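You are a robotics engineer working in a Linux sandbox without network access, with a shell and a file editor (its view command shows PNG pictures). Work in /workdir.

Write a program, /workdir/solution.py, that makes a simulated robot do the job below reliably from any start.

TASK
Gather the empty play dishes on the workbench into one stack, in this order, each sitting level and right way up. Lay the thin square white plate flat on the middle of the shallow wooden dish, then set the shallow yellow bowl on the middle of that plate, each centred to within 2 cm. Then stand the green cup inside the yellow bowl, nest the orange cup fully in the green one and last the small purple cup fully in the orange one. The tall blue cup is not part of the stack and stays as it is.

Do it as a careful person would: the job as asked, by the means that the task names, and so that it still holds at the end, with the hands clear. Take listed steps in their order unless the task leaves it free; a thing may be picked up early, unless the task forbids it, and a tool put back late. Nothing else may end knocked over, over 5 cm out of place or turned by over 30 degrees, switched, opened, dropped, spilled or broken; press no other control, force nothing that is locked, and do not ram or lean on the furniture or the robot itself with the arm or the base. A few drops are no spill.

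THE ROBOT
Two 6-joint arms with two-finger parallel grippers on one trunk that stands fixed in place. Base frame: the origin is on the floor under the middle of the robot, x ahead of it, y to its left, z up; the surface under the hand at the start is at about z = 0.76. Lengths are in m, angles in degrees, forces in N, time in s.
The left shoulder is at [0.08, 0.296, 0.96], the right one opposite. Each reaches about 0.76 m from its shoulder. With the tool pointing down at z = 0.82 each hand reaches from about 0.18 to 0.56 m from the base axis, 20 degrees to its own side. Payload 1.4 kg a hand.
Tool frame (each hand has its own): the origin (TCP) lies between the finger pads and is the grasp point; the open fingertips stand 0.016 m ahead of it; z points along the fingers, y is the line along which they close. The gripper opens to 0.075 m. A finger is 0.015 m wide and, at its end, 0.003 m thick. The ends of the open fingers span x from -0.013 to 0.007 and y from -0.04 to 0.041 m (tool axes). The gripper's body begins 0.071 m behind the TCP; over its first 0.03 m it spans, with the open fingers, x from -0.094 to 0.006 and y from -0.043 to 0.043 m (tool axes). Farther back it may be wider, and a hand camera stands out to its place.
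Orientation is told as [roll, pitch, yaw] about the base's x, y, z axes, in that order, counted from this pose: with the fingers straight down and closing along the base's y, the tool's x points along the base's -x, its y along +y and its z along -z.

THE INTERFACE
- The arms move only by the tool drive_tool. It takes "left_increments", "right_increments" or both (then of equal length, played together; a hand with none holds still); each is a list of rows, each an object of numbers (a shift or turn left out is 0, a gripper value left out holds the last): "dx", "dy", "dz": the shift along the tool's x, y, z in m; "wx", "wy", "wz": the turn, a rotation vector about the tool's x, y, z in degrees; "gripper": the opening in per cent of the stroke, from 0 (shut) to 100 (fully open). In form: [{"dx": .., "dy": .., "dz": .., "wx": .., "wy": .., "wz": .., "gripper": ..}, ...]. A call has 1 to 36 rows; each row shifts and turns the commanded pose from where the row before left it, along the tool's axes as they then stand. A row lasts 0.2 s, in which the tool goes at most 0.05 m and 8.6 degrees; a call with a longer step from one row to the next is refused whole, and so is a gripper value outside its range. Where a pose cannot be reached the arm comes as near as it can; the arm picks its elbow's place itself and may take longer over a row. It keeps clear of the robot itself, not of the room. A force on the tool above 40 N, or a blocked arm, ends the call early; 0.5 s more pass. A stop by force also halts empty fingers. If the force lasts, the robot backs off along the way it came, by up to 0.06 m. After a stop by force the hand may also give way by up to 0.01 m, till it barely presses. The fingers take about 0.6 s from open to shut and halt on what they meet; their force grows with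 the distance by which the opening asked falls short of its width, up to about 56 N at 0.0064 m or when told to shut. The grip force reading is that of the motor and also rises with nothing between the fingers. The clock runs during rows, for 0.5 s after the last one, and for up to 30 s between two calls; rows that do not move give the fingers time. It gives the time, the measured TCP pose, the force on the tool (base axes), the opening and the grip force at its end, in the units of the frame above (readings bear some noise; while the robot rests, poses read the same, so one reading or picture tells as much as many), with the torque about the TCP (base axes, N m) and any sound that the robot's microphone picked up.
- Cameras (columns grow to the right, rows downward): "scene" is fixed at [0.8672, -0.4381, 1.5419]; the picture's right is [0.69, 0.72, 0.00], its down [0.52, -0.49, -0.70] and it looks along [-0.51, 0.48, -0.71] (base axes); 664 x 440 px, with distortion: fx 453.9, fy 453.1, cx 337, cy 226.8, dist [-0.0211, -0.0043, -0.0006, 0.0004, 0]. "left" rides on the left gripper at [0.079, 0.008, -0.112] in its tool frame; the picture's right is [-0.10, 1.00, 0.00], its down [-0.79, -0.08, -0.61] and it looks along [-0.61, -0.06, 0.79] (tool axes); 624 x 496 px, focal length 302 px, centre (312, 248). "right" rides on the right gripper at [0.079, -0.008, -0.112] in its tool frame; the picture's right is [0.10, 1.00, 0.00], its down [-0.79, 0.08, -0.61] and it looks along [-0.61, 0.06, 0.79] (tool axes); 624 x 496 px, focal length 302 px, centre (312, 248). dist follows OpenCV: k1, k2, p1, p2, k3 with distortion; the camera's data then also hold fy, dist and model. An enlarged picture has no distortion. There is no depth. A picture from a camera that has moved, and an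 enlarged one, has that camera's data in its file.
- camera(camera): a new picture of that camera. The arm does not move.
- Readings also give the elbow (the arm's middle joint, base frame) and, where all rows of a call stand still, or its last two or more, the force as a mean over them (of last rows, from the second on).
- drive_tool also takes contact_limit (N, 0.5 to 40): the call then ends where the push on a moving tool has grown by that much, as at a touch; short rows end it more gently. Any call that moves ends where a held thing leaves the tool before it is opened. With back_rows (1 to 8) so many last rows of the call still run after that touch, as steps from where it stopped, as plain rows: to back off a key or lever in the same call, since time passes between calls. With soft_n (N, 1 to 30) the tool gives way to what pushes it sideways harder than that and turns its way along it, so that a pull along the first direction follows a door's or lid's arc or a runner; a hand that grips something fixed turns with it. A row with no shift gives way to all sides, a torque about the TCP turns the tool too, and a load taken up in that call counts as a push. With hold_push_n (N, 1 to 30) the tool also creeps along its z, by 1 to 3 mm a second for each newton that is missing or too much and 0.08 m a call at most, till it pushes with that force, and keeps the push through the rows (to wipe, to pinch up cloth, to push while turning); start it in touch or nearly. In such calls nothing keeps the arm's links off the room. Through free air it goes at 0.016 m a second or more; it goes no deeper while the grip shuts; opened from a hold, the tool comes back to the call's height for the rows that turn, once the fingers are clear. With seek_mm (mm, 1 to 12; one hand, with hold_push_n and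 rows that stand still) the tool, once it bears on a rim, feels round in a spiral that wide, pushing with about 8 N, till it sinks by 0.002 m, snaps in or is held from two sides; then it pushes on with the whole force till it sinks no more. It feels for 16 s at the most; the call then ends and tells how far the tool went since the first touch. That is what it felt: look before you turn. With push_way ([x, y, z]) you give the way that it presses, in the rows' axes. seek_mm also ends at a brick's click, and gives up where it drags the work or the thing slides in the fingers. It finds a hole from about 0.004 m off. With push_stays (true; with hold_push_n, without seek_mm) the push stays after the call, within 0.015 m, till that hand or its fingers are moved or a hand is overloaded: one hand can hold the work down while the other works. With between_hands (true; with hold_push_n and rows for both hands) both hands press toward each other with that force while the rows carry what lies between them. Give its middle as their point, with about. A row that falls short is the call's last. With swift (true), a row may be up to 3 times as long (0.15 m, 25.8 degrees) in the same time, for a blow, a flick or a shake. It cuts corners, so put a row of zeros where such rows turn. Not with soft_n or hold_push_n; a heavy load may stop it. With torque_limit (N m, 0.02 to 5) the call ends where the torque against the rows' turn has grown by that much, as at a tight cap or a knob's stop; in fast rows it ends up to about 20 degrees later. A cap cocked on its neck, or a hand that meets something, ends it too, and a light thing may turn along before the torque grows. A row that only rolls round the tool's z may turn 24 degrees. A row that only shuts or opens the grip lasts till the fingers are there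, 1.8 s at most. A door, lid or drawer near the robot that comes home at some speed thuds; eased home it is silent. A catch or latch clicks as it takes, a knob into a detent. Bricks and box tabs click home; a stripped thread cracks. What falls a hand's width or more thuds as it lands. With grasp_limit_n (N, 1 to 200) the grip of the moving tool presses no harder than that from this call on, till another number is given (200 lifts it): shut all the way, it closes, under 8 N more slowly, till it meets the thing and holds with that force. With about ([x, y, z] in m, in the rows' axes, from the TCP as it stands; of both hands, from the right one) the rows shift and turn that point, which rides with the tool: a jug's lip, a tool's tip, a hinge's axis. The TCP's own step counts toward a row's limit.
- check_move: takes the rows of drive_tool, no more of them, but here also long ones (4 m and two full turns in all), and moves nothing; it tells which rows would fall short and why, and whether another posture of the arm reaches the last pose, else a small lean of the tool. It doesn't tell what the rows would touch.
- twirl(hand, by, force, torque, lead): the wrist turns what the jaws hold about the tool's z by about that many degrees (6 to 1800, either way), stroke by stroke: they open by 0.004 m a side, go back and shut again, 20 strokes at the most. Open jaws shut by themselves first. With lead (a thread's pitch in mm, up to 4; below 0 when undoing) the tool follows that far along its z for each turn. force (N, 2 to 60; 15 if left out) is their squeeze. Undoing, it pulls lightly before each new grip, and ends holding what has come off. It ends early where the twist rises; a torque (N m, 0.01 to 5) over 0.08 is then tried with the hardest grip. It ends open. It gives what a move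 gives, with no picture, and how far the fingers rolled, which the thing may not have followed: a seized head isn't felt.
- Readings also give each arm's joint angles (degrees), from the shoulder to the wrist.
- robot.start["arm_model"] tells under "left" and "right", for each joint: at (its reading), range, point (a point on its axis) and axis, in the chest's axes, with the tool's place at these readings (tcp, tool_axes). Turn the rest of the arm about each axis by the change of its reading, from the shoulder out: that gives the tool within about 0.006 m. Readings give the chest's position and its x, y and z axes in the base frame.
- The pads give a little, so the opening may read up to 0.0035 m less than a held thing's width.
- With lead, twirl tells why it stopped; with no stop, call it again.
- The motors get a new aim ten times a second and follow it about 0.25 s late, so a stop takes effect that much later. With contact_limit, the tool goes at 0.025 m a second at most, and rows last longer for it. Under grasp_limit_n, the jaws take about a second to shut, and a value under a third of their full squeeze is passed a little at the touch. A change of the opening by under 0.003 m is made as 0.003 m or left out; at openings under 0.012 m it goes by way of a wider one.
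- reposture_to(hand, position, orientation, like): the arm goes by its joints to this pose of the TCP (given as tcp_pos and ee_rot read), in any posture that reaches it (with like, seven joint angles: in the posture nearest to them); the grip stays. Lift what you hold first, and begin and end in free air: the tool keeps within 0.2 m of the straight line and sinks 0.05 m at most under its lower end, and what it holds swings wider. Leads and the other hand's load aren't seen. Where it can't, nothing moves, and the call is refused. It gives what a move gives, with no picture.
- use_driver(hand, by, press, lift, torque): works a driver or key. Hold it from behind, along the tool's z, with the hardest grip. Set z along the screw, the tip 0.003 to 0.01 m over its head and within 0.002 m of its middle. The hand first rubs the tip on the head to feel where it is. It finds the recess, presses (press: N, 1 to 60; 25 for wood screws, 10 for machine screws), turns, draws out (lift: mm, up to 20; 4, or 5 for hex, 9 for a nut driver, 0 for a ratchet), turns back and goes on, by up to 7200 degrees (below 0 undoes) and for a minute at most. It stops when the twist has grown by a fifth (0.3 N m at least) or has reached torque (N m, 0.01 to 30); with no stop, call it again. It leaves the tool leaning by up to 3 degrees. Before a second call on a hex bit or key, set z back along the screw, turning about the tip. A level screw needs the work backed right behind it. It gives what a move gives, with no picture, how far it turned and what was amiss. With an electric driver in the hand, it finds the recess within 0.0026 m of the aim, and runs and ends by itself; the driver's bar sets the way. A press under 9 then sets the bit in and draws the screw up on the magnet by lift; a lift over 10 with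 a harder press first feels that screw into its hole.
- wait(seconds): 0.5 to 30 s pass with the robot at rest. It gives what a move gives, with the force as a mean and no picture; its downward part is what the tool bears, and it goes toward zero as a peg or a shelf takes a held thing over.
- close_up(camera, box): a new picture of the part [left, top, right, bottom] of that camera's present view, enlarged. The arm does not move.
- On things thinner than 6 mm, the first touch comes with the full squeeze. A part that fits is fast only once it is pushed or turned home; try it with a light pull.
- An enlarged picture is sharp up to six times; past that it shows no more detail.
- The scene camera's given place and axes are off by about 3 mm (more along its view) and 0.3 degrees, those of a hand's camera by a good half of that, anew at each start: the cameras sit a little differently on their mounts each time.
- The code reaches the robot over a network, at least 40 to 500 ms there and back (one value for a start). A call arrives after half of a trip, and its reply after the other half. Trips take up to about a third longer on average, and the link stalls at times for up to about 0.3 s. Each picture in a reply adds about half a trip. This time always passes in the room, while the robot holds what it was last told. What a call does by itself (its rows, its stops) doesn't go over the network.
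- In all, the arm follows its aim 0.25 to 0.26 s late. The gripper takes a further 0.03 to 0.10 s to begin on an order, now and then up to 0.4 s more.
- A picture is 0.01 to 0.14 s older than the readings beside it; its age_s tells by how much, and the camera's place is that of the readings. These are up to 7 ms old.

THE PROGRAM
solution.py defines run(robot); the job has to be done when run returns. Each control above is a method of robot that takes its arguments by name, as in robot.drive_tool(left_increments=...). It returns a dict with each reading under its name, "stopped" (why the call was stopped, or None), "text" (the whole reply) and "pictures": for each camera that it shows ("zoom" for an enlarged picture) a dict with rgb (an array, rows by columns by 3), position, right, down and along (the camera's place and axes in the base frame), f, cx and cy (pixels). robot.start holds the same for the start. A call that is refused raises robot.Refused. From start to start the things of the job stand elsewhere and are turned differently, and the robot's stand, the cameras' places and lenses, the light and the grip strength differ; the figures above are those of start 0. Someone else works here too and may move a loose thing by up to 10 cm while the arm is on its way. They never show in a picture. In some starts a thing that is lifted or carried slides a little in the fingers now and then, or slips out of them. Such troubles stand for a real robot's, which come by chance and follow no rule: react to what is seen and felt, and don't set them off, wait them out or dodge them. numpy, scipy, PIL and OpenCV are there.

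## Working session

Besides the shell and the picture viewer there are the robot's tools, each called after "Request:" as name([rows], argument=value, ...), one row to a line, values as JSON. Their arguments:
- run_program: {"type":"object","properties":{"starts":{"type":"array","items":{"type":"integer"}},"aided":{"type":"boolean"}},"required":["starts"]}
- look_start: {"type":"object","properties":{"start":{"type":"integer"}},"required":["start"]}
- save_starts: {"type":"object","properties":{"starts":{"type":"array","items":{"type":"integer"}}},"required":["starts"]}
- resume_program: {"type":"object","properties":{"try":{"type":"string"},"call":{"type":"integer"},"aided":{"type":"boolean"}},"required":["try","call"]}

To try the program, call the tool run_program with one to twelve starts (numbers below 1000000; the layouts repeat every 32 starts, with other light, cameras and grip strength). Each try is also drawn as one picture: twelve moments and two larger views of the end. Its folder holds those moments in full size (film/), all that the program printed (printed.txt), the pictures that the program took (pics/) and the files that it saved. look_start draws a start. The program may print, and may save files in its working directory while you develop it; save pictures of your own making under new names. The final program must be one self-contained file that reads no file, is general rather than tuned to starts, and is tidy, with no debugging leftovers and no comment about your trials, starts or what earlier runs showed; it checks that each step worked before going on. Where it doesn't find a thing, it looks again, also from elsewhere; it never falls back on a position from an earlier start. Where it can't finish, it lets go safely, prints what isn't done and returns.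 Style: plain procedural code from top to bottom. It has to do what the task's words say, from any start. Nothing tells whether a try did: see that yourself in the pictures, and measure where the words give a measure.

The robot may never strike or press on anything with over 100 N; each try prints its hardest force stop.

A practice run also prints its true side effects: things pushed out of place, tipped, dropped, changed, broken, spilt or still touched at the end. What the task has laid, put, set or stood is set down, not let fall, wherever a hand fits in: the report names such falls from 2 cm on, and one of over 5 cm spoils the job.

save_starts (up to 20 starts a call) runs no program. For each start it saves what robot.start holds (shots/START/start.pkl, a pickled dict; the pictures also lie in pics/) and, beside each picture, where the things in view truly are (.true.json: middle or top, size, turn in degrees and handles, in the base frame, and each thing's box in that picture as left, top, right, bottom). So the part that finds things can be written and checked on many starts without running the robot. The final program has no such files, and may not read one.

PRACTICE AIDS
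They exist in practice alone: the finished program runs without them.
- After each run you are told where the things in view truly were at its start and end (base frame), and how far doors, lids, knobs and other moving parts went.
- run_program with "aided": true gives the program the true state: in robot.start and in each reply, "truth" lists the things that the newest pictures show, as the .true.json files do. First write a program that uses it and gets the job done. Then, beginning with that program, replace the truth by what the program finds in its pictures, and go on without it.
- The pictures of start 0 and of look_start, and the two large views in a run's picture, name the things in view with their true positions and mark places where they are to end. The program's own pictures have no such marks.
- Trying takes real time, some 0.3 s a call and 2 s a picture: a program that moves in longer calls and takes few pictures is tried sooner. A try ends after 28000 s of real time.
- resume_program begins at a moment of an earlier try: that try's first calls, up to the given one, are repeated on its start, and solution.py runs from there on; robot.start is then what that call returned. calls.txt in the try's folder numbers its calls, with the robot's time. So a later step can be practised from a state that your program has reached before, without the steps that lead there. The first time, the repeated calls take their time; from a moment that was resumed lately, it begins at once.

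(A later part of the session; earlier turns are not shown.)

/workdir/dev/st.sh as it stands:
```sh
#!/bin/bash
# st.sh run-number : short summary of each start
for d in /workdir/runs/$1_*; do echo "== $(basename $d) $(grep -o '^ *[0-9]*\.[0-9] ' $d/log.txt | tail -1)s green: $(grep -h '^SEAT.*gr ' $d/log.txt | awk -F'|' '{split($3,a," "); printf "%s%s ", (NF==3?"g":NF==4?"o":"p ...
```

Request:
run_program(starts=[211,210,239,220,222,223,224,225,226,227,228,230], aided=true)

```text
start 211: the program ran to its end; ended at 414 s after 218 calls; force stops 0; side effects: none; picture: runs/051_start211/film.png
truly, at the start (base frame, m): art tile middle [0.55, -0.3, 0.862], turned 90.0 degrees; coin dish middle [0.525, 0.004, 0.766], turned -82.0 degrees; bubble trough middle [0.538, 0.164, 0.781], turned 34.0 degrees; big nesting cup middle [0.393, 0.215, 0.79], turned 45.0 degrees; bubble cup top [0.538, 0.164, 0.764], turned 34.0 degrees; middle nesting cup middle [0.386, -0.033, 0.788], turned -75.0 degrees; nest cup top [0.393, 0.215, 0.764], turned 45.0 degrees; small nesting cup middle [0.357, 0.079, 0.786], turned 174.0 degrees; nest cup top [0.386, -0.033, 0.764], turned -75.0 degrees; plastic cup middle [0.55, -0.3, 0.81], turned 90.0 degrees; rechargeable cell middle [0.647, -0.395, 0.791], turned -90.0 degrees
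truly, at the end (base frame, m): art tile middle [0.522, 0.008, 0.766], turned 87.0 degrees; coin dish middle [0.525, 0.004, 0.766], turned -82.0 degrees; bubble trough middle [0.526, 0.008, 0.789], turned 48.0 degrees; big nesting cup middle [0.526, 0.008, 0.807], turned -45.0 degrees; bubble cup top [0.526, 0.008, 0.772], turned 48.0 degrees; middle nesting cup middle [0.526, 0.01, 0.809], turned -15.0 degrees; nest cup top [0.527, 0.008, 0.781], turned -45.0 degrees; small nesting cup middle [0.526, 0.009, 0.811], turned 100.0 degrees; nest cup top [0.527, 0.009, 0.785], turned -15.0 degrees; plastic cup middle [0.55, -0.3, 0.81], turned 90.0 degrees
truly, parts that move: cell tester test button slides from 0 (shut) to 3 (open) mm: -0 at the start, -0 to -0 on the way, -0 at the end; cell tester contact flap turns from 0 (shut) to 115 (open) degrees: -0 at the start, -0 to -0 on the way, -0 at the end; circuit board contact flap turns from 0 (shut) to 115 (open) degrees: -0 at the start, -0 to -0 on the way, -0 at the end; disc polisher lid turns from 0 (shut) to 100 (open) degrees: -0 at the start, -0 to -0 on the way, -0 at the end; disc polisher crank turns from 0 (shut) to 360 (open) degrees: 0 at the start, 0 to 0 on the way, 0 at the end; orange bench drawer slides from 0 (shut) to 400 (open) mm: 0 at the start, 0 to 0 on the way, 0 at the end; toy safe door turns from 0 (shut) to 110 (open) degrees: 0 at the start, 0 to 0 on the way, 0 at the end; toy safe number button slides from 0 (shut) to 3 (open) mm: -0 at the start, -0 to -0 on the way, -0 at the end
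413s v67 The stack is complete.

start 210: the program ran to its end; ended at 433 s after 222 calls; force stops 0; side effects: none; picture: runs/051_start210/film.png
truly, at the start (base frame, m): art tile middle [0.5, -0.3, 0.862], turned 90.0 degrees; coin dish middle [0.477, 0.03, 0.766], turned -171.0 degrees; bubble trough middle [0.497, 0.262, 0.781], turned -9.0 degrees; big nesting cup middle [0.5, 0.402, 0.79], turned -75.0 degrees; bubble cup top [0.497, 0.262, 0.764], turned -9.0 degrees; middle nesting cup middle [0.311, 0.151, 0.788], turned -94.0 degrees; nest cup top [0.5, 0.402, 0.764], turned -75.0 degrees; small nesting cup middle [0.377, 0.24, 0.786], turned -94.0 degrees; nest cup top [0.311, 0.151, 0.764], turned -94.0 degrees; plastic cup middle [0.5, -0.3, 0.81], turned 90.0 degrees; rechargeable cell middle [0.597, -0.395, 0.791], turned -90.0 degrees; cell tester test button middle [0.61, -0.3, 0.789], slid to -0.0 (shut 0.0, open 0.003); rechargeable cell middle [0.639, -0.395, 0.791], turned -90.0 degrees; game disc middle [0.64, 0.255, 0.791], turned -90.0 degrees; circuit board contact flap middle [0.66, -0.502, 0.83], turned to -0.0 degrees (shut 0.0, open 115.0); disc stand middle [0.64, 0.255, 0.778], turned 90.0 degrees
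truly, at the end (base frame, m): art tile middle [0.481, 0.021, 0.766], turned 102.0 degrees; coin dish middle [0.477, 0.03, 0.766], turned -171.0 degrees; bubble trough middle [0.482, 0.025, 0.789], turned 17.0 degrees; big nesting cup middle [0.482, 0.025, 0.807], turned -80.0 degrees; middle nesting cup middle [0.481, 0.026, 0.809], turned 96.0 degrees; small nesting cup middle [0.48, 0.026, 0.811], turned 84.0 degrees; plastic cup middle [0.5, -0.301, 0.81], turned 90.0 degrees
truly, parts that move: cell tester test button slides from 0 (shut) to 3 (open) mm: -0 at the start, -0 to -0 on the way, -0 at the end; circuit board contact flap turns from 0 (shut) to 115 (open) degrees: -0 at the start, -0 to -0 on the way, -0 at the end; disc polisher lid turns from 0 (shut) to 100 (open) degrees: -0 at the start, -0 to -0 on the way, -0 at the end; disc polisher crank turns from 0 (shut) to 360 (open) degrees: 0 at the start, 0 to 0 on the way, 0 at the end; counting coin bank reset button slides from 0 (shut) to 3 (open) mm: -0 at the start, -0 to -0 on the way, -0 at the end; toy safe number button slides from 0 (shut) to 3 (open) mm: -0 at the start, -0 to -0 on the way, -0 at the end; cell tester contact flap turns from 0 (shut) to 115 (open) degrees: -0 at the start, -0 to -0 on the way, -0 at the end; orange bench drawer slides from 0 (shut) to 400 (open) mm: 0 at the start, 0 to 0 on the way, 0 at the end
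106s v19 Trying again: the bowl is not where it was.
432s v69 The stack is complete.

start 239: the program ran to its end; ended at 339 s after 197 calls; force stops 0; side effects: none; picture: runs/051_start239/film.png
truly, at the start (base frame, m): art tile middle [0.5, -0.2, 0.862], turned 90.0 degrees; coin dish middle [0.478, -0.019, 0.766], turned 156.0 degrees; bubble trough middle [0.483, 0.21, 0.781], turned 75.0 degrees; big nesting cup middle [0.352, 0.474, 0.79], turned 108.0 degrees; bubble cup top [0.483, 0.21, 0.764], turned 75.0 degrees; middle nesting cup middle [0.325, 0.038, 0.788], turned -92.0 degrees; nest cup top [0.352, 0.474, 0.764], turned 108.0 degrees; small nesting cup middle [0.346, 0.269, 0.786], turned 90.0 degrees; nest cup top [0.325, 0.038, 0.764], turned -92.0 degrees; plastic cup middle [0.5, -0.2, 0.81], turned 90.0 degrees; rechargeable cell middle [0.597, -0.295, 0.791], turned -90.0 degrees; cell tester test button middle [0.61, -0.2, 0.789], slid to -0.0 (shut 0.0, open 0.003); rechargeable cell middle [0.639, -0.295, 0.791], turned -90.0 degrees; circuit board contact flap middle [0.66, -0.402, 0.83], turned to -0.0 degrees (shut 0.0, open 115.0); cell rack middle [0.66, -0.295, 0.769], turned -90.0 degrees; cell tester middle [0.65, -0.2, 0.798], turned -90.0 degrees
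truly, at the end (base frame, m): art tile middle [0.48, -0.011, 0.766], turned 149.0 degrees; coin dish middle [0.478, -0.019, 0.766], turned 156.0 degrees; bubble trough middle [0.485, -0.015, 0.789], turned 71.0 degrees; big nesting cup middle [0.485, -0.015, 0.807], turned 138.0 degrees; bubble cup top [0.485, -0.015, 0.772], turned 71.0 degrees; middle nesting cup middle [0.486, -0.016, 0.809], turned -88.0 degrees; nest cup top [0.485, -0.015, 0.781], turned 138.0 degrees; small nesting cup middle [0.487, -0.016, 0.811], turned 155.0 degrees; nest cup top [0.486, -0.016, 0.785], turned -88.0 degrees
truly, parts that move: cell tester test button slides from 0 (shut) to 3 (open) mm: -0 at the start, -0 to -0 on the way, -0 at the end; circuit board contact flap turns from 0 (shut) to 115 (open) degrees: -0 at the start, -0 to -0 on the way, -0 at the end; disc polisher lid turns from 0 (shut) to 100 (open) degrees: -0 at the start, -0 to -0 on the way, -0 at the end; disc polisher crank turns from 0 (shut) to 360 (open) degrees: 0 at the start, 0 to 0 on the way, 0 at the end; cell tester contact flap turns from 0 (shut) to 115 (open) degrees: -0 at the start, -0 to -0 on the way, -0 at the end; toy safe door turns from 0 (shut) to 110 (open) degrees: 0 at the start, 0 to 0 on the way, 0 at the end; counting coin bank reset button slides from 0 (shut) to 3 (open) mm: -0 at the start, -0 to -0 on the way, -0 at the end; orange bench drawer slides from 0 (shut) to 400 (open) mm: 0 at the start, 0 to 0 on the way, 0 at the end
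57s v17 Trying again: the plate is not seen in the fingers.
338s v64 The stack is complete.

start 220: the program ran to its end; ended at 361 s after 187 calls; force stops 0; side effects: none; picture: runs/051_start220/film.png
truly, at the start (base frame, m): art tile middle [0.55, -0.2, 0.862], turned 90.0 degrees; coin dish middle [0.515, 0.125, 0.766], turned 83.0 degrees; bubble trough middle [0.549, 0.376, 0.781], turned 80.0 degrees; big nesting cup middle [0.438, 0.495, 0.79], turned 10.0 degrees; bubble cup top [0.549, 0.376, 0.764], turned 80.0 degrees; middle nesting cup middle [0.365, 0.189, 0.788], turned 129.0 degrees; nest cup top [0.438, 0.495, 0.764], turned 10.0 degrees; small nesting cup middle [0.429, 0.343, 0.786], turned 93.0 degrees; nest cup top [0.365, 0.189, 0.764], turned 129.0 degrees; plastic cup middle [0.55, -0.2, 0.81], turned 90.0 degrees; rechargeable cell middle [0.647, -0.295, 0.791], turned -90.0 degrees; cell tester test button middle [0.66, -0.2, 0.789], slid to -0.0 (shut 0.0, open 0.003); rechargeable cell middle [0.689, -0.295, 0.791], turned -90.0 degrees; circuit board contact flap middle [0.71, -0.402, 0.83], turned to -0.0 degrees (shut 0.0, open 115.0); cell rack middle [0.71, -0.295, 0.769], turned -90.0 degrees; cell tester middle [0.7, -0.2, 0.798], turned -90.0 degrees
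truly, at the end (base frame, m): art tile middle [0.515, 0.13, 0.766], turned 165.0 degrees; coin dish middle [0.515, 0.125, 0.766], turned 82.0 degrees; bubble trough middle [0.516, 0.127, 0.789], turned 19.0 degrees; big nesting cup middle [0.516, 0.129, 0.807], turned 6.0 degrees; middle nesting cup middle [0.517, 0.128, 0.809], turned 111.0 degrees; small nesting cup middle [0.517, 0.129, 0.81], turned 45.0 degrees
truly, parts that move: cell tester test button slides from 0 (shut) to 3 (open) mm: -0 at the start, -0 to -0 on the way, -0 at the end; circuit board contact flap turns from 0 (shut) to 115 (open) degrees: -0 at the start, -0 to -0 on the way, -0 at the end; disc polisher lid turns from 0 (shut) to 100 (open) degrees: -0 at the start, -0 to -0 on the way, -0 at the end; disc polisher crank turns from 0 (shut) to 360 (open) degrees: 0 at the start, 0 to 0 on the way, 0 at the end; cell tester contact flap turns from 0 (shut) to 115 (open) degrees: -0 at the start, -0 to -0 on the way, -0 at the end; toy safe door turns from 0 (shut) to 110 (open) degrees: 0 at the start, 0 to 0 on the way, 0 at the end; toy safe number button slides from 0 (shut) to 3 (open) mm: -0 at the start, -0 to -0 on the way, -0 at the end; yellow bench drawer slides from 0 (shut) to 400 (open) mm: 0 at the start, 0 to 0 on the way, 0 at the end
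224s v38 Trying again: the orange is not where it was.
360s v60 The stack is complete.

start 222: the program ran to its end; ended at 473 s after 223 calls; force stops 0; side effects: none; picture: runs/051_start222/film.png
truly, at the start (base frame, m): art tile middle [0.6, -0.25, 0.862], turned 90.0 degrees; coin dish middle [0.559, -0.088, 0.766], turned -3.0 degrees; bubble trough middle [0.599, 0.193, 0.781], turned -11.0 degrees; big nesting cup middle [0.488, 0.325, 0.79], turned 70.0 degrees; bubble cup top [0.599, 0.193, 0.764], turned -11.0 degrees; middle nesting cup middle [0.424, -0.091, 0.788], turned 80.0 degrees; nest cup top [0.488, 0.325, 0.764], turned 70.0 degrees; small nesting cup middle [0.414, 0.191, 0.786], turned 13.0 degrees; nest cup top [0.424, -0.091, 0.764], turned 80.0 degrees; plastic cup middle [0.6, -0.25, 0.81], turned 90.0 degrees
truly, at the end (base frame, m): art tile middle [0.553, -0.084, 0.766], turned 76.0 degrees; coin dish middle [0.559, -0.087, 0.766], turned -3.0 degrees; bubble trough middle [0.552, -0.085, 0.789], turned -67.0 degrees; big nesting cup middle [0.552, -0.085, 0.807], turned 104.0 degrees; bubble cup top [0.552, -0.085, 0.772], turned -67.0 degrees; middle nesting cup middle [0.553, -0.086, 0.809], turned 14.0 degrees; nest cup top [0.552, -0.085, 0.781], turned 104.0 degrees; small nesting cup middle [0.551, -0.086, 0.811], turned -34.0 degrees; nest cup top [0.552, -0.086, 0.784], turned 14.0 degrees
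truly, parts that move: cell tester test button slides from 0 (shut) to 3 (open) mm: -0 at the start, -0 to -0 on the way, -0 at the end; circuit board contact flap turns from 0 (shut) to 115 (open) degrees: -0 at the start, -0 to -0 on the way, -0 at the end; cell tester contact flap turns from 0 (shut) to 115 (open) degrees: -0 at the start, -0 to -0 on the way, -0 at the end; disc polisher crank turns from 0 (shut) to 360 (open) degrees: 0 at the start, 0 to 0 on the way, 0 at the end; disc polisher lid turns from 0 (shut) to 100 (open) degrees: -0 at the start, -0 to -0 on the way, -0 at the end; orange bench drawer slides from 0 (shut) to 400 (open) mm: 0 at the start, 0 to 0 on the way, 0 at the end; toy safe number button slides from 0 (shut) to 3 (open) mm: -0 at the start, -0 to -0 on the way, -0 at the end; yellow bench drawer slides from 0 (shut) to 400 (open) mm: 0 at the start, 0 to 0 on the way, 0 at the end
471s v67 The stack is complete.

start 223: the program ran to its end; ended at 419 s after 227 calls; force stops 0; side effects: none; picture: runs/051_start223/film.png
truly, at the start (base frame, m): art tile middle [0.55, -0.25, 0.862], turned 90.0 degrees; coin dish middle [0.589, -0.062, 0.766], turned 108.0 degrees; bubble trough middle [0.603, 0.281, 0.781], turned 11.0 degrees; big nesting cup middle [0.559, 0.152, 0.79], turned -166.0 degrees; bubble cup top [0.603, 0.281, 0.764], turned 11.0 degrees; middle nesting cup middle [0.423, 0.014, 0.788], turned -132.0 degrees; small nesting cup middle [0.374, 0.127, 0.786], turned -149.0 degrees; nest cup top [0.423, 0.014, 0.764], turned -132.0 degrees; plastic cup middle [0.55, -0.25, 0.81], turned 90.0 degrees; rechargeable cell middle [0.647, -0.345, 0.791], turned -90.0 degrees
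truly, at the end (base frame, m): art tile middle [0.592, -0.07, 0.766], turned 112.0 degrees; coin dish middle [0.589, -0.062, 0.766], turned 108.0 degrees; bubble trough middle [0.592, -0.067, 0.789], turned 13.0 degrees; big nesting cup middle [0.591, -0.067, 0.807], turned -118.0 degrees; bubble cup top [0.592, -0.067, 0.772], turned 13.0 degrees; middle nesting cup middle [0.591, -0.065, 0.809], turned -93.0 degrees; nest cup top [0.592, -0.067, 0.781], turned -118.0 degrees; small nesting cup middle [0.59, -0.065, 0.811], turned -132.0 degrees; nest cup top [0.592, -0.065, 0.784], turned -93.0 degrees
truly, parts that move: disc polisher lid turns from 0 (shut) to 100 (open) degrees: -0 at the start, -0 to -0 on the way, -0 at the end; counting coin bank reset button slides from 0 (shut) to 3 (open) mm: -0 at the start, -0 to -0 on the way, -0 at the end; disc polisher crank turns from 0 (shut) to 360 (open) degrees: 0 at the start, 0 to 0 on the way, 0 at the end; cell tester contact flap turns from 0 (shut) to 115 (open) degrees: -0 at the start, -0 to -0 on the way, -0 at the end; cell tester test button slides from 0 (shut) to 3 (open) mm: -0 at the start, -0 to -0 on the way, -0 at the end; orange bench drawer slides from 0 (shut) to 400 (open) mm: 0 at the start, 0 to 0 on the way, 0 at the end; toy safe number button slides from 0 (shut) to 3 (open) mm: -0 at the start, -0 to -0 on the way, -0 at the end; toy safe door turns from 0 (shut) to 110 (open) degrees: 0 at the start, 0 to 0 on the way, 0 at the end
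418s v68 The stack is complete.

start 224: the program ran to its end; ended at 281 s after 118 calls; force stops 0; side effects: none; picture: runs/051_start224/film.png
truly, at the start (base frame, m): art tile middle [0.55, -0.25, 0.862], turned 90.0 degrees; coin dish middle [0.529, 0.137, 0.766], turned 78.0 degrees; bubble trough middle [0.577, 0.416, 0.781], turned 52.0 degrees; big nesting cup middle [0.402, 0.419, 0.79], turned 53.0 degrees; bubble cup top [0.577, 0.416, 0.764], turned 52.0 degrees; middle nesting cup middle [0.393, 0.041, 0.788], turned 172.0 degrees; nest cup top [0.402, 0.419, 0.764], turned 53.0 degrees; small nesting cup middle [0.445, 0.303, 0.786], turned 153.0 degrees; nest cup top [0.393, 0.041, 0.764], turned 172.0 degrees; plastic cup middle [0.55, -0.25, 0.81], turned 90.0 degrees; rechargeable cell middle [0.647, -0.345, 0.791], turned -90.0 degrees; game disc middle [0.69, 0.266, 0.791], turned -90.0 degrees; cell tester test button middle [0.66, -0.25, 0.789], slid to -0.0 (shut 0.0, open 0.003); rechargeable cell middle [0.689, -0.345, 0.791], turned -90.0 degrees; disc stand middle [0.69, 0.266, 0.778], turned 90.0 degrees
truly, at the end (base frame, m): art tile middle [0.55, -0.25, 0.862], turned 90.0 degrees; coin dish middle [0.529, 0.137, 0.766], turned 78.0 degrees; bubble trough middle [0.577, 0.416, 0.781], turned 52.0 degrees; big nesting cup middle [0.402, 0.419, 0.79], turned 53.0 degrees; bubble cup top [0.577, 0.416, 0.764], turned 52.0 degrees; middle nesting cup middle [0.393, 0.041, 0.788], turned 172.0 degrees; nest cup top [0.402, 0.419, 0.764], turned 53.0 degrees; small nesting cup middle [0.445, 0.303, 0.786], turned 153.0 degrees; nest cup top [0.393, 0.041, 0.764], turned 172.0 degrees
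truly, parts that move: cell tester test button slides from 0 (shut) to 3 (open) mm: -0 at the start, -0 to -0 on the way, -0 at the end
45s v10 Trying again: the bowl is not found.
84s v18 Trying again: the bowl is not found.
122s v27 Trying again: the bowl is not found.
161s v35 Trying again: the bowl is not found.
200s v43 Trying again: the bowl is not found.
239s v52 Trying again: the bowl is not found.
278s v60 Trying again: the bowl is not found.
281s v60 Not done: the plate is not in the stack; the bowl is not in the stack; the green is not in the stack; the orange is not in the stack; the purple is not in the stack.

start 225: the program ran to its end; ended at 340 s after 202 calls; force stops 0; side effects: none; picture: runs/051_start225/film.png
truly, at the start (base frame, m): art tile middle [0.6, -0.3, 0.862], turned 90.0 degrees; coin dish middle [0.573, -0.01, 0.766], turned 176.0 degrees; bubble trough middle [0.574, 0.162, 0.781], turned 162.0 degrees; big nesting cup middle [0.479, 0.312, 0.79], turned 174.0 degrees; bubble cup top [0.574, 0.162, 0.764], turned 162.0 degrees; middle nesting cup middle [0.451, -0.071, 0.788], turned 83.0 degrees; nest cup top [0.479, 0.312, 0.764], turned 174.0 degrees; small nesting cup middle [0.41, 0.155, 0.786], turned -119.0 degrees; nest cup top [0.451, -0.071, 0.764], turned 83.0 degrees; plastic cup middle [0.6, -0.3, 0.81], turned 90.0 degrees
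truly, at the end (base frame, m): art tile middle [0.565, -0.009, 0.766], turned 166.0 degrees; coin dish middle [0.573, -0.01, 0.766], turned 176.0 degrees; bubble trough middle [0.578, -0.012, 0.789], turned 148.0 degrees; big nesting cup middle [0.578, -0.012, 0.807], turned -145.0 degrees; middle nesting cup middle [0.579, -0.012, 0.809], turned 141.0 degrees; nest cup top [0.578, -0.013, 0.78], turned -145.0 degrees; small nesting cup middle [0.579, -0.01, 0.811], turned -149.0 degrees; nest cup top [0.58, -0.012, 0.784], turned 141.0 degrees
truly, parts that move: cell tester test button slides from 0 (shut) to 3 (open) mm: -0 at the start, -0 to -0 on the way, -0 at the end; disc polisher crank turns from 0 (shut) to 360 (open) degrees: 0 at the start, 0 to 0 on the way, 0 at the end; cell tester contact flap turns from 0 (shut) to 115 (open) degrees: -0 at the start, -0 to -0 on the way, -0 at the end; disc polisher lid turns from 0 (shut) to 100 (open) degrees: -0 at the start, -0 to -0 on the way, -0 at the end; circuit board contact flap turns from 0 (shut) to 115 (open) degrees: -0 at the start, -0 to -0 on the way, -0 at the end; orange bench drawer slides from 0 (shut) to 400 (open) mm: 0 at the start, 0 to 0 on the way, 0 at the end; toy safe number button slides from 0 (shut) to 3 (open) mm: -0 at the start, -0 to -0 on the way, -0 at the end
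339s v62 The stack is complete.

start 226: the program ran to its end; ended at 350 s after 185 calls; force stops 0; side effects: none; picture: runs/051_start226/film.png
truly, at the start (base frame, m): art tile middle [0.5, -0.25, 0.862], turned 90.0 degrees; coin dish middle [0.469, 0.018, 0.766], turned 118.0 degrees; bubble trough middle [0.495, 0.2, 0.781], turned 5.0 degrees; big nesting cup middle [0.465, 0.405, 0.79], turned -143.0 degrees; bubble cup top [0.495, 0.2, 0.764], turned 5.0 degrees; middle nesting cup middle [0.314, 0.071, 0.788], turned 68.0 degrees; nest cup top [0.465, 0.405, 0.764], turned -143.0 degrees; small nesting cup middle [0.345, 0.2, 0.786], turned -86.0 degrees; nest cup top [0.314, 0.071, 0.764], turned 68.0 degrees; plastic cup middle [0.5, -0.25, 0.81], turned 90.0 degrees; rechargeable cell middle [0.597, -0.345, 0.791], turned -90.0 degrees; circuit board contact flap middle [0.66, -0.452, 0.83], turned to -0.0 degrees (shut 0.0, open 115.0); game disc middle [0.64, 0.207, 0.791], turned -90.0 degrees; rechargeable cell middle [0.639, -0.345, 0.791], turned -90.0 degrees; cell tester test button middle [0.61, -0.25, 0.789], slid to -0.0 (shut 0.0, open 0.003); disc stand middle [0.64, 0.207, 0.778], turned 90.0 degrees
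truly, at the end (base frame, m): art tile middle [0.473, 0.026, 0.766], turned 107.0 degrees; coin dish middle [0.469, 0.018, 0.766], turned 118.0 degrees; bubble trough middle [0.477, 0.026, 0.789], turned -18.0 degrees; big nesting cup middle [0.477, 0.026, 0.807], turned 152.0 degrees; middle nesting cup middle [0.476, 0.025, 0.809], turned 32.0 degrees; small nesting cup middle [0.476, 0.024, 0.811], turned 158.0 degrees; plastic cup middle [0.5, -0.25, 0.81], turned 90.0 degrees; circuit board contact flap middle [0.66, -0.452, 0.83], turned to -0.0 degrees (shut 0.0, open 115.0); rechargeable cell middle [0.597, -0.345, 0.791], turned -90.0 degrees
truly, parts that move: circuit board contact flap turns from 0 (shut) to 115 (open) degrees: -0 at the start, -0 to -0 on the way, -0 at the end; cell tester test button slides from 0 (shut) to 3 (open) mm: -0 at the start, -0 to -0 on the way, -0 at the end; disc polisher lid turns from 0 (shut) to 100 (open) degrees: -0 at the start, -0 to -0 on the way, -0 at the end; disc polisher crank turns from 0 (shut) to 360 (open) degrees: 0 at the start, 0 to 0 on the way, 0 at the end; counting coin bank reset button slides from 0 (shut) to 3 (open) mm: -0 at the start, -0 to -0 on the way, -0 at the end; cell tester contact flap turns from 0 (shut) to 115 (open) degrees: -0 at the start, -0 to -0 on the way, -0 at the end; orange bench drawer slides from 0 (shut) to 400 (open) mm: 0 at the start, 0 to 0 on the way, 0 at the end; yellow bench drawer slides from 0 (shut) to 400 (open) mm: 0 at the start, 0 to 0 on the way, 0 at the end
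349s v57 The stack is complete.

start 227: the program ran to its end; ended at 341 s after 194 calls; force stops 0; side effects: none; picture: runs/051_start227/film.png
truly, at the start (base frame, m): art tile middle [0.55, -0.3, 0.862], turned 90.0 degrees; coin dish middle [0.523, -0.124, 0.766], turned 79.0 degrees; bubble trough middle [0.557, 0.13, 0.781], turned -89.0 degrees; big nesting cup middle [0.391, 0.203, 0.79], turned -60.0 degrees; bubble cup top [0.557, 0.13, 0.764], turned -89.0 degrees; middle nesting cup middle [0.378, -0.177, 0.788], turned 160.0 degrees; nest cup top [0.391, 0.203, 0.764], turned -60.0 degrees; small nesting cup middle [0.442, 0.021, 0.786], turned 29.0 degrees; nest cup top [0.378, -0.177, 0.764], turned 160.0 degrees; plastic cup middle [0.55, -0.3, 0.81], turned 90.0 degrees
truly, at the end (base frame, m): art tile middle [0.525, -0.127, 0.766], turned 80.0 degrees; coin dish middle [0.523, -0.124, 0.766], turned 79.0 degrees; bubble trough middle [0.531, -0.136, 0.789], turned -117.0 degrees; big nesting cup middle [0.532, -0.136, 0.807], turned -133.0 degrees; bubble cup top [0.531, -0.136, 0.772], turned -117.0 degrees; middle nesting cup middle [0.532, -0.135, 0.809], turned -43.0 degrees; nest cup top [0.531, -0.137, 0.78], turned -133.0 degrees; small nesting cup middle [0.531, -0.137, 0.811], turned 18.0 degrees; nest cup top [0.531, -0.136, 0.784], turned -43.0 degrees; plastic cup middle [0.55, -0.3, 0.81], turned 90.0 degrees
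truly, parts that move: disc polisher lid turns from 0 (shut) to 100 (open) degrees: -0 at the start, -0 to -0 on the way, -0 at the end; toy safe number button slides from 0 (shut) to 3 (open) mm: -0 at the start, -0 to -0 on the way, -0 at the end; toy safe door turns from 0 (shut) to 110 (open) degrees: 0 at the start, 0 to 0 on the way, 0 at the end; cell tester test button slides from 0 (shut) to 3 (open) mm: -0 at the start, -0 to -0 on the way, -0 at the end; disc polisher crank turns from 0 (shut) to 360 (open) degrees: 0 at the start, 0 to 0 on the way, 0 at the end; cell tester contact flap turns from 0 (shut) to 115 (open) degrees: -0 at the start, -0 to -0 on the way, -0 at the end; orange bench drawer slides from 0 (shut) to 400 (open) mm: 0 at the start, 0 to 0 on the way, 0 at the end
340s v59 The stack is complete.

start 228: the program ran to its end; ended at 333 s after 189 calls; force stops 0; side effects: none; picture: runs/051_start228/film.png
truly, at the start (base frame, m): art tile middle [0.55, -0.25, 0.862], turned 90.0 degrees; coin dish middle [0.572, -0.088, 0.766], turned 13.0 degrees; bubble trough middle [0.613, 0.167, 0.781], turned 9.0 degrees; big nesting cup middle [0.464, 0.353, 0.79], turned 98.0 degrees; bubble cup top [0.613, 0.167, 0.764], turned 9.0 degrees; middle nesting cup middle [0.411, -0.099, 0.788], turned -75.0 degrees; nest cup top [0.464, 0.353, 0.764], turned 98.0 degrees; small nesting cup middle [0.391, 0.126, 0.786], turned 161.0 degrees; nest cup top [0.411, -0.099, 0.764], turned -75.0 degrees; plastic cup middle [0.55, -0.25, 0.81], turned 90.0 degrees; rechargeable cell middle [0.647, -0.345, 0.791], turned -90.0 degrees
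truly, at the end (base frame, m): art tile middle [0.574, -0.089, 0.766], turned 104.0 degrees; coin dish middle [0.572, -0.088, 0.766], turned 13.0 degrees; bubble trough middle [0.579, -0.093, 0.789], turned -49.0 degrees; big nesting cup middle [0.579, -0.093, 0.807], turned 106.0 degrees; bubble cup top [0.579, -0.093, 0.772], turned -49.0 degrees; middle nesting cup middle [0.579, -0.091, 0.809], turned -144.0 degrees; small nesting cup middle [0.579, -0.09, 0.811], turned 144.0 degrees
truly, parts that move: disc polisher lid turns from 0 (shut) to 100 (open) degrees: -0 at the start, -0 to -0 on the way, -0 at the end; counting coin bank reset button slides from 0 (shut) to 3 (open) mm: -0 at the start, -0 to -0 on the way, -0 at the end; disc polisher crank turns from 0 (shut) to 360 (open) degrees: 0 at the start, 0 to 0 on the way, 0 at the end; toy safe number button slides from 0 (shut) to 3 (open) mm: -0 at the start, -0 to -0 on the way, -0 at the end; cell tester test button slides from 0 (shut) to 3 (open) mm: -0 at the start, -0 to -0 on the way, -0 at the end; cell tester contact flap turns from 0 (shut) to 115 (open) degrees: -0 at the start, -0 to -0 on the way, -0 at the end; orange bench drawer slides from 0 (shut) to 400 (open) mm: 0 at the start, 0 to 0 on the way, 0 at the end; circuit board contact flap turns from 0 (shut) to 115 (open) degrees: -0 at the start, -0 to -0 on the way, -0 at the end
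150s v27 Trying again: the green is not where it was.
333s v61 The stack is complete.

start 230: the program ran to its end; ended at 416 s after 209 calls; force stops 0; side effects: none; picture: runs/051_start230/film.png
truly, at the start (base frame, m): art tile middle [0.6, -0.3, 0.862], turned 90.0 degrees; coin dish middle [0.562, 0.05, 0.766], turned 113.0 degrees; bubble trough middle [0.592, 0.337, 0.781], turned -159.0 degrees; big nesting cup middle [0.465, 0.34, 0.79], turned 88.0 degrees; bubble cup top [0.592, 0.337, 0.764], turned -159.0 degrees; middle nesting cup middle [0.416, 0.054, 0.788], turned 160.0 degrees; nest cup top [0.465, 0.34, 0.764], turned 88.0 degrees; small nesting cup middle [0.428, 0.251, 0.786], turned 13.0 degrees; nest cup top [0.416, 0.054, 0.764], turned 160.0 degrees; plastic cup middle [0.6, -0.3, 0.81], turned 90.0 degrees
truly, at the end (base frame, m): art tile middle [0.57, 0.046, 0.766], turned -143.0 degrees; coin dish middle [0.563, 0.05, 0.766], turned 113.0 degrees; bubble trough middle [0.574, 0.043, 0.789], turned 129.0 degrees; big nesting cup middle [0.574, 0.044, 0.807], turned 121.0 degrees; bubble cup top [0.574, 0.043, 0.772], turned 129.0 degrees; middle nesting cup middle [0.573, 0.045, 0.809], turned 130.0 degrees; nest cup top [0.574, 0.043, 0.781], turned 121.0 degrees; small nesting cup middle [0.573, 0.046, 0.81], turned -51.0 degrees; nest cup top [0.573, 0.043, 0.784], turned 130.0 degrees
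truly, parts that move: cell tester test button slides from 0 (shut) to 3 (open) mm: -0 at the start, -0 to -0 on the way, -0 at the end; cell tester contact flap turns from 0 (shut) to 115 (open) degrees: -0 at the start, -0 to -0 on the way, -0 at the end; disc polisher crank turns from 0 (shut) to 360 (open) degrees: 0 at the start, 0 to 0 on the way, 0 at the end; disc polisher lid turns from 0 (shut) to 100 (open) degrees: -0 at the start, -0 to -0 on the way, -0 at the end; orange bench drawer slides from 0 (shut) to 400 (open) mm: 0 at the start, 0 to 0 on the way, 0 at the end; circuit board contact flap turns from 0 (shut) to 115 (open) degrees: -0 at the start, -0 to -0 on the way, -0 at the end; toy safe door turns from 0 (shut) to 110 (open) degrees: 0 at the start, 0 to 0 on the way, 0 at the end; toy safe number button slides from 0 (shut) to 3 (open) mm: -0 at the start, -0 to -0 on the way, -0 at the end
322s v49 Trying again: the purple is not where it was.
414s v65 The stack is complete.
```

```bash
cd /workdir/dev; ./st.sh 051; head -30 ../runs/051_start224/log.txt | cut -c1-190; python3 show.py 051_start224 1 4 5 6 7 8
```

```text
== 051_start210  432.4 s green: g3.0/3d o3.6/3d o1.9/1d p1.9/1d 
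pl 10/10mm 0.0/0d | bo 4/4mm 0.0/0d | gr 0/0mm 1.9/1d | or 1/1mm 1.9/1d z0 | pu 0/1mm 1.9/1d z0
== 051_start211  413.0 s green: g3.6/3d o5.9/6d o1.5/1d p1.7/1d 
pl 4/5mm 0.0/0d | bo 5/4mm 0.0/0d | gr 0/0mm 1.7/1d | or 1/2mm 1.7/1d z0 | pu 1/1mm 1.7/1d z0
== 051_start220  360.4 s green: g1.4/2d g1.4/2d o1.1/2d p3.7/4d 
pl 5/5mm 0.0/0d | bo 3/3mm 0.0/0d | gr 1/2mm 3.7/4d | or 1/1mm 3.7/4d z0 | pu 1/1mm 3.7/4d z0
== 051_start222  471.4 s green: g5.8/5d g0.9/0d o1.2/1d p0.8/1d 
pl 7/7mm 0.0/0d | bo 1/1mm 0.0/0d | gr 0/0mm 0.8/1d | or 1/1mm 0.8/1d z0 | pu 1/2mm 0.8/1d z0
== 051_start223  418.3 s green: g3.5/3d o6.6/7d o2.5/2d p2.3/2d 
pl 8/9mm 0.0/0d | bo 3/3mm 0.0/0d | gr 1/1mm 2.3/2d | or 2/2mm 2.3/2d z-0 | pu 1/1mm 2.3/2d z0
== 051_start224  281.1 s green: 
== 051_start225  339.3 s green: g2.8/2d o1.2/1d p0.8/1d 
pl 7/8mm 0.0/0d | bo 14/13mm 0.0/0d | gr 0/0mm 0.8/1d | or 1/1mm 0.8/1d z0 | pu 1/2mm 0.8/1d z0
== 051_start226  348.8 s green: g2.5/2d o2.3/2d p2.9/3d 
pl 9/9mm 0.0/0d | bo 4/4mm 0.0/0d | gr 1/0mm 2.9/3d | or 1/1mm 2.9/3d z0 | pu 2/1mm 2.9/3d z0
== 051_start227  340.4 s green: g1.0/2d o1.7/2d p2.1/2d 
pl 4/4mm 0.0/0d | bo 11/11mm 0.0/0d | gr 1/1mm 2.1/2d | or 0/1mm 2.1/2d z-0 | pu 1/2mm 2.1/2d z0
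== 051_start228  332.6 s green: g3.5/3d o2.2/2d p1.9/2d 
pl 5/2mm 0.0/0d | bo 4/6mm 0.0/0d | gr 0/0mm 1.9/2d | or 1/2mm 1.9/2d z0 | pu 1/1mm 1.9/2d z0
== 051_start230  414.4 s green: g1.4/2d o2.2/3d o2.2/3d p2.2/3d 
pl 9/8mm 0.0/0d | bo 5/5mm 0.0/0d | gr 1/1mm 2.2/3d | or 1/1mm 2.2/3d z0 | pu 2/1mm 2.2/3d z0
== 051_start239  338.4 s green: g2.2/1d o1.4/0d p1.3/0d 
pl 9/8mm 0.0/0d | bo 6/6mm 0.0/0d | gr 0/0mm 1.3/0d | or 1/1mm 1.3/0d z0 | pu 1/1mm 1.3/0d z0
   4.0 park:travel l rows 16 at [ 284.8  525.5 1068.7] miss [-1.6 -0.9 -0.1] F [1.4 2.7 1.3] open 74.9 gf 0.1 q [45  0 85 70  0  0] 
   7.5 park:travel r rows 14 at [ 288.1 -524.5 1069.8] miss [1.7 1.9 1. ] F [ 0.9 -0.5 -0.7] open 74.9 gf 0.2 q [-45   0  85  70   0   0] 
  v002 pick_out   plate  a 0.96 s 1.00 dp [-1.9  2.6  0.2] dr [ 0.4 -0.2 -0.3] | true [ 550. -250.  862.] tilt 0 err [4.1 2.6 0.2]
  v003 pick_out   dish   a 0.91 s 0.98 dp [1.7 1.5 0.3] dr [ 0.1  0.4 -0.2] | true [529. 137. 766.] tilt 0 err [ 4.8  2.5 -0.2]
  v001 still_ther plate  a 0.98 s 1.00 dp [-0.1  0.1  0. ] dr [0.1 0.  0.6] | true [ 550. -250.  862.] tilt 0 err [4.  2.8 0. ]
  v001 still_ther plate  a 0.98 s 1.00 dp [-3.1  1.1  0.1] dr [0.1 0.  0.3] | true [ 550. -250.  862.] tilt 0 err [4.  2.7 0.1]
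  18.4 find:travel l rows 31 at [ 274.3  119.3 1052.1] miss [ 1.1 -1.8  0.5] F [-1.2  1.4 -0.8] open 74.9 gf 0.1 q [-40   5  82  84  -1   0] 
  22.2 find:travel l rows 13 at [ 334.5  253.1 1053.3] miss [0.4 1.4 1.7] F [ 3.2 -0.3  0.6] open 74.9 gf 0.1 q [-10   5  81  84   1   0] 
  26.4 find:travel l rows 15 at [ 312.1  417.3 1054. ] miss [-0.1 -0.3  2.4] F [-2.3 -1.1 -2.8] open 74.9 gf 0.0 q [25  5 82 84  0  1] 
  29.9 park:travel l rows 11 at [ 286.5  527.1 1066.6] miss [ 0.1  0.7 -2.2] F [2.6 1.9 2.1] open 74.9 gf 0.0 q [45  0 85 70  0 -1] 
  36.7 find:travel r rows 30 at [ 275.3 -121.3 1047.3] miss [ 2.1 -0.2 -4.3] F [-2.2 -1.7 -2.9] open 74.9 gf 0.1 q [40  6 82 84  0  1] 
  v008 pick_out   bowl   a 0.28 s 0.56 dp [-16.6   0.7  -0.3] dr [-0.   0.   6.5] | true [577. 416. 781.] tilt 0 err [ 110.4 -625.3   -0.8]
  v008 pick_out   bowl   a 0.34 s 0.40 dp [ 0.5  1.7 -0. ] dr [ 0.   0.  12.3] | true [577. 416. 781.] tilt 0 err [ 119.5 -660.3   -0.5]
  40.8 find:travel r rows 13 at [ 333.9 -253.2 1054. ] miss [-0.2 -1.5  2.4] F [ 1.4 -0.3  0.3] open 74.9 gf 0.2 q [10  5 82 84  0 -1] 
  v009 pick_out   bowl   a 0.33 s 0.87 dp [-5.3 11.9 -0.1] dr [-0.  -0.   5.6] | true [577. 416. 781.] tilt 0 err [ 177.7 -642.    -0.6]
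  45.2 find:travel r rows 15 at [ 311.1 -416.8 1047.6] miss [-1.1  0.8 -4. ] F [ 2.7 -1.3  1.5] open 74.9 gf 0.0 q [-25   6  82  84   0   0] 
Trying again: the bowl is not found.
  48.6 park:travel r rows 11 at [ 286.  -524.9 1072.6] miss [-0.4  1.5  3.8] F [ 2.4 -0.8  2.4] open 74.9 gf 0.2 q [-45  -1  85  70   0   0] 
  v012 still_ther dish   a 0.90 s 0.98 dp [-0.1  0.2  0.1] dr [ 0.1  0.4 -0. ] | true [529. 137. 766.] tilt 0 err [ 4.7  2.7 -0.4]
  v012 still_ther dish   a 0.90 s 0.98 dp [0.9 1.2 0.1] dr [0.1 0.4 2.8] | true [529. 137. 766.] tilt 0 err [ 4.7  2.7 -0.4]
  v011 still_ther plate  a 0.98 s 1.00 dp [-0.1  0.1  0. ] dr [0.1 0.  0. ] | true [ 550. -250.  862.] tilt 0 err [4.  2.8 0. ]
  v011 still_ther plate  a 0.98 s 1.00 dp [0.9 1.  0. ] dr [0.1 0.  0.3] | true [ 550. -250.  862.] tilt 0 err [3.9 2.8 0. ]
  56.8 find:travel l rows 31 at [ 272.5  120.8 1050.3] miss [-0.7 -0.3 -1.3] F [-1.7  2.3 -2.6] open 74.9 gf 0.1 q [-40   5  82  84   0   1] 
  60.6 find:travel l rows 13 at [ 333.8  253.  1054.4] miss [-0.3  1.3  2.8] F [ 1.6 -0.5  0.1] open 74.9 gf 0.1 q [-10   4  82  84   0   0] 
  64.9 find:travel l rows 15 at [ 312.2  418.8 1048.2] miss [-0.   1.2 -3.4] F [-2.4 -1.1 -2.6] open 74.9 gf 0.0 q [25  6 82 84  0  1] 
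  68.3 park:travel l rows 11 at [ 285.1  524.4 1072.7] miss [-1.3 -2.   3.9] F [2.9 1.5 3. ] open 74.9 gf 0.1 q [45 -1 85 70  0  0] 
  75.1 find:travel r rows 30 at [ 278.1 -121.5 1050.8] miss [ 4.9 -0.4 -0.8] F [-2.2 -1.8 -2. ] open 74.9 gf 0.1 q [39  6 81 84  0  0] 
  v016 pick_out   bowl   a 0.22 s 0.61 dp [-11.6   2.8  -0.2] dr [-0.   0.  10.2] | true [577. 416. 781.] tilt 0 err [ 115.4 -623.2   -0.7]
  v016 pick_out   bowl   a 0.22 s 0.48 dp [-8.7 -7.3 -0.1] dr [-0.  -0.  14.4] | true [577. 416. 781.] tilt 0 err [ 138.3 -657.3   -0.6]
  79.4 find:travel r rows 13 at [ 333.4 -252.  1052. ] miss [-0.7 -0.3  0.4] F [2.6 1.4 1.9] open 74.9 gf 0.1 q [10  5 82 84  0 -1] 
```

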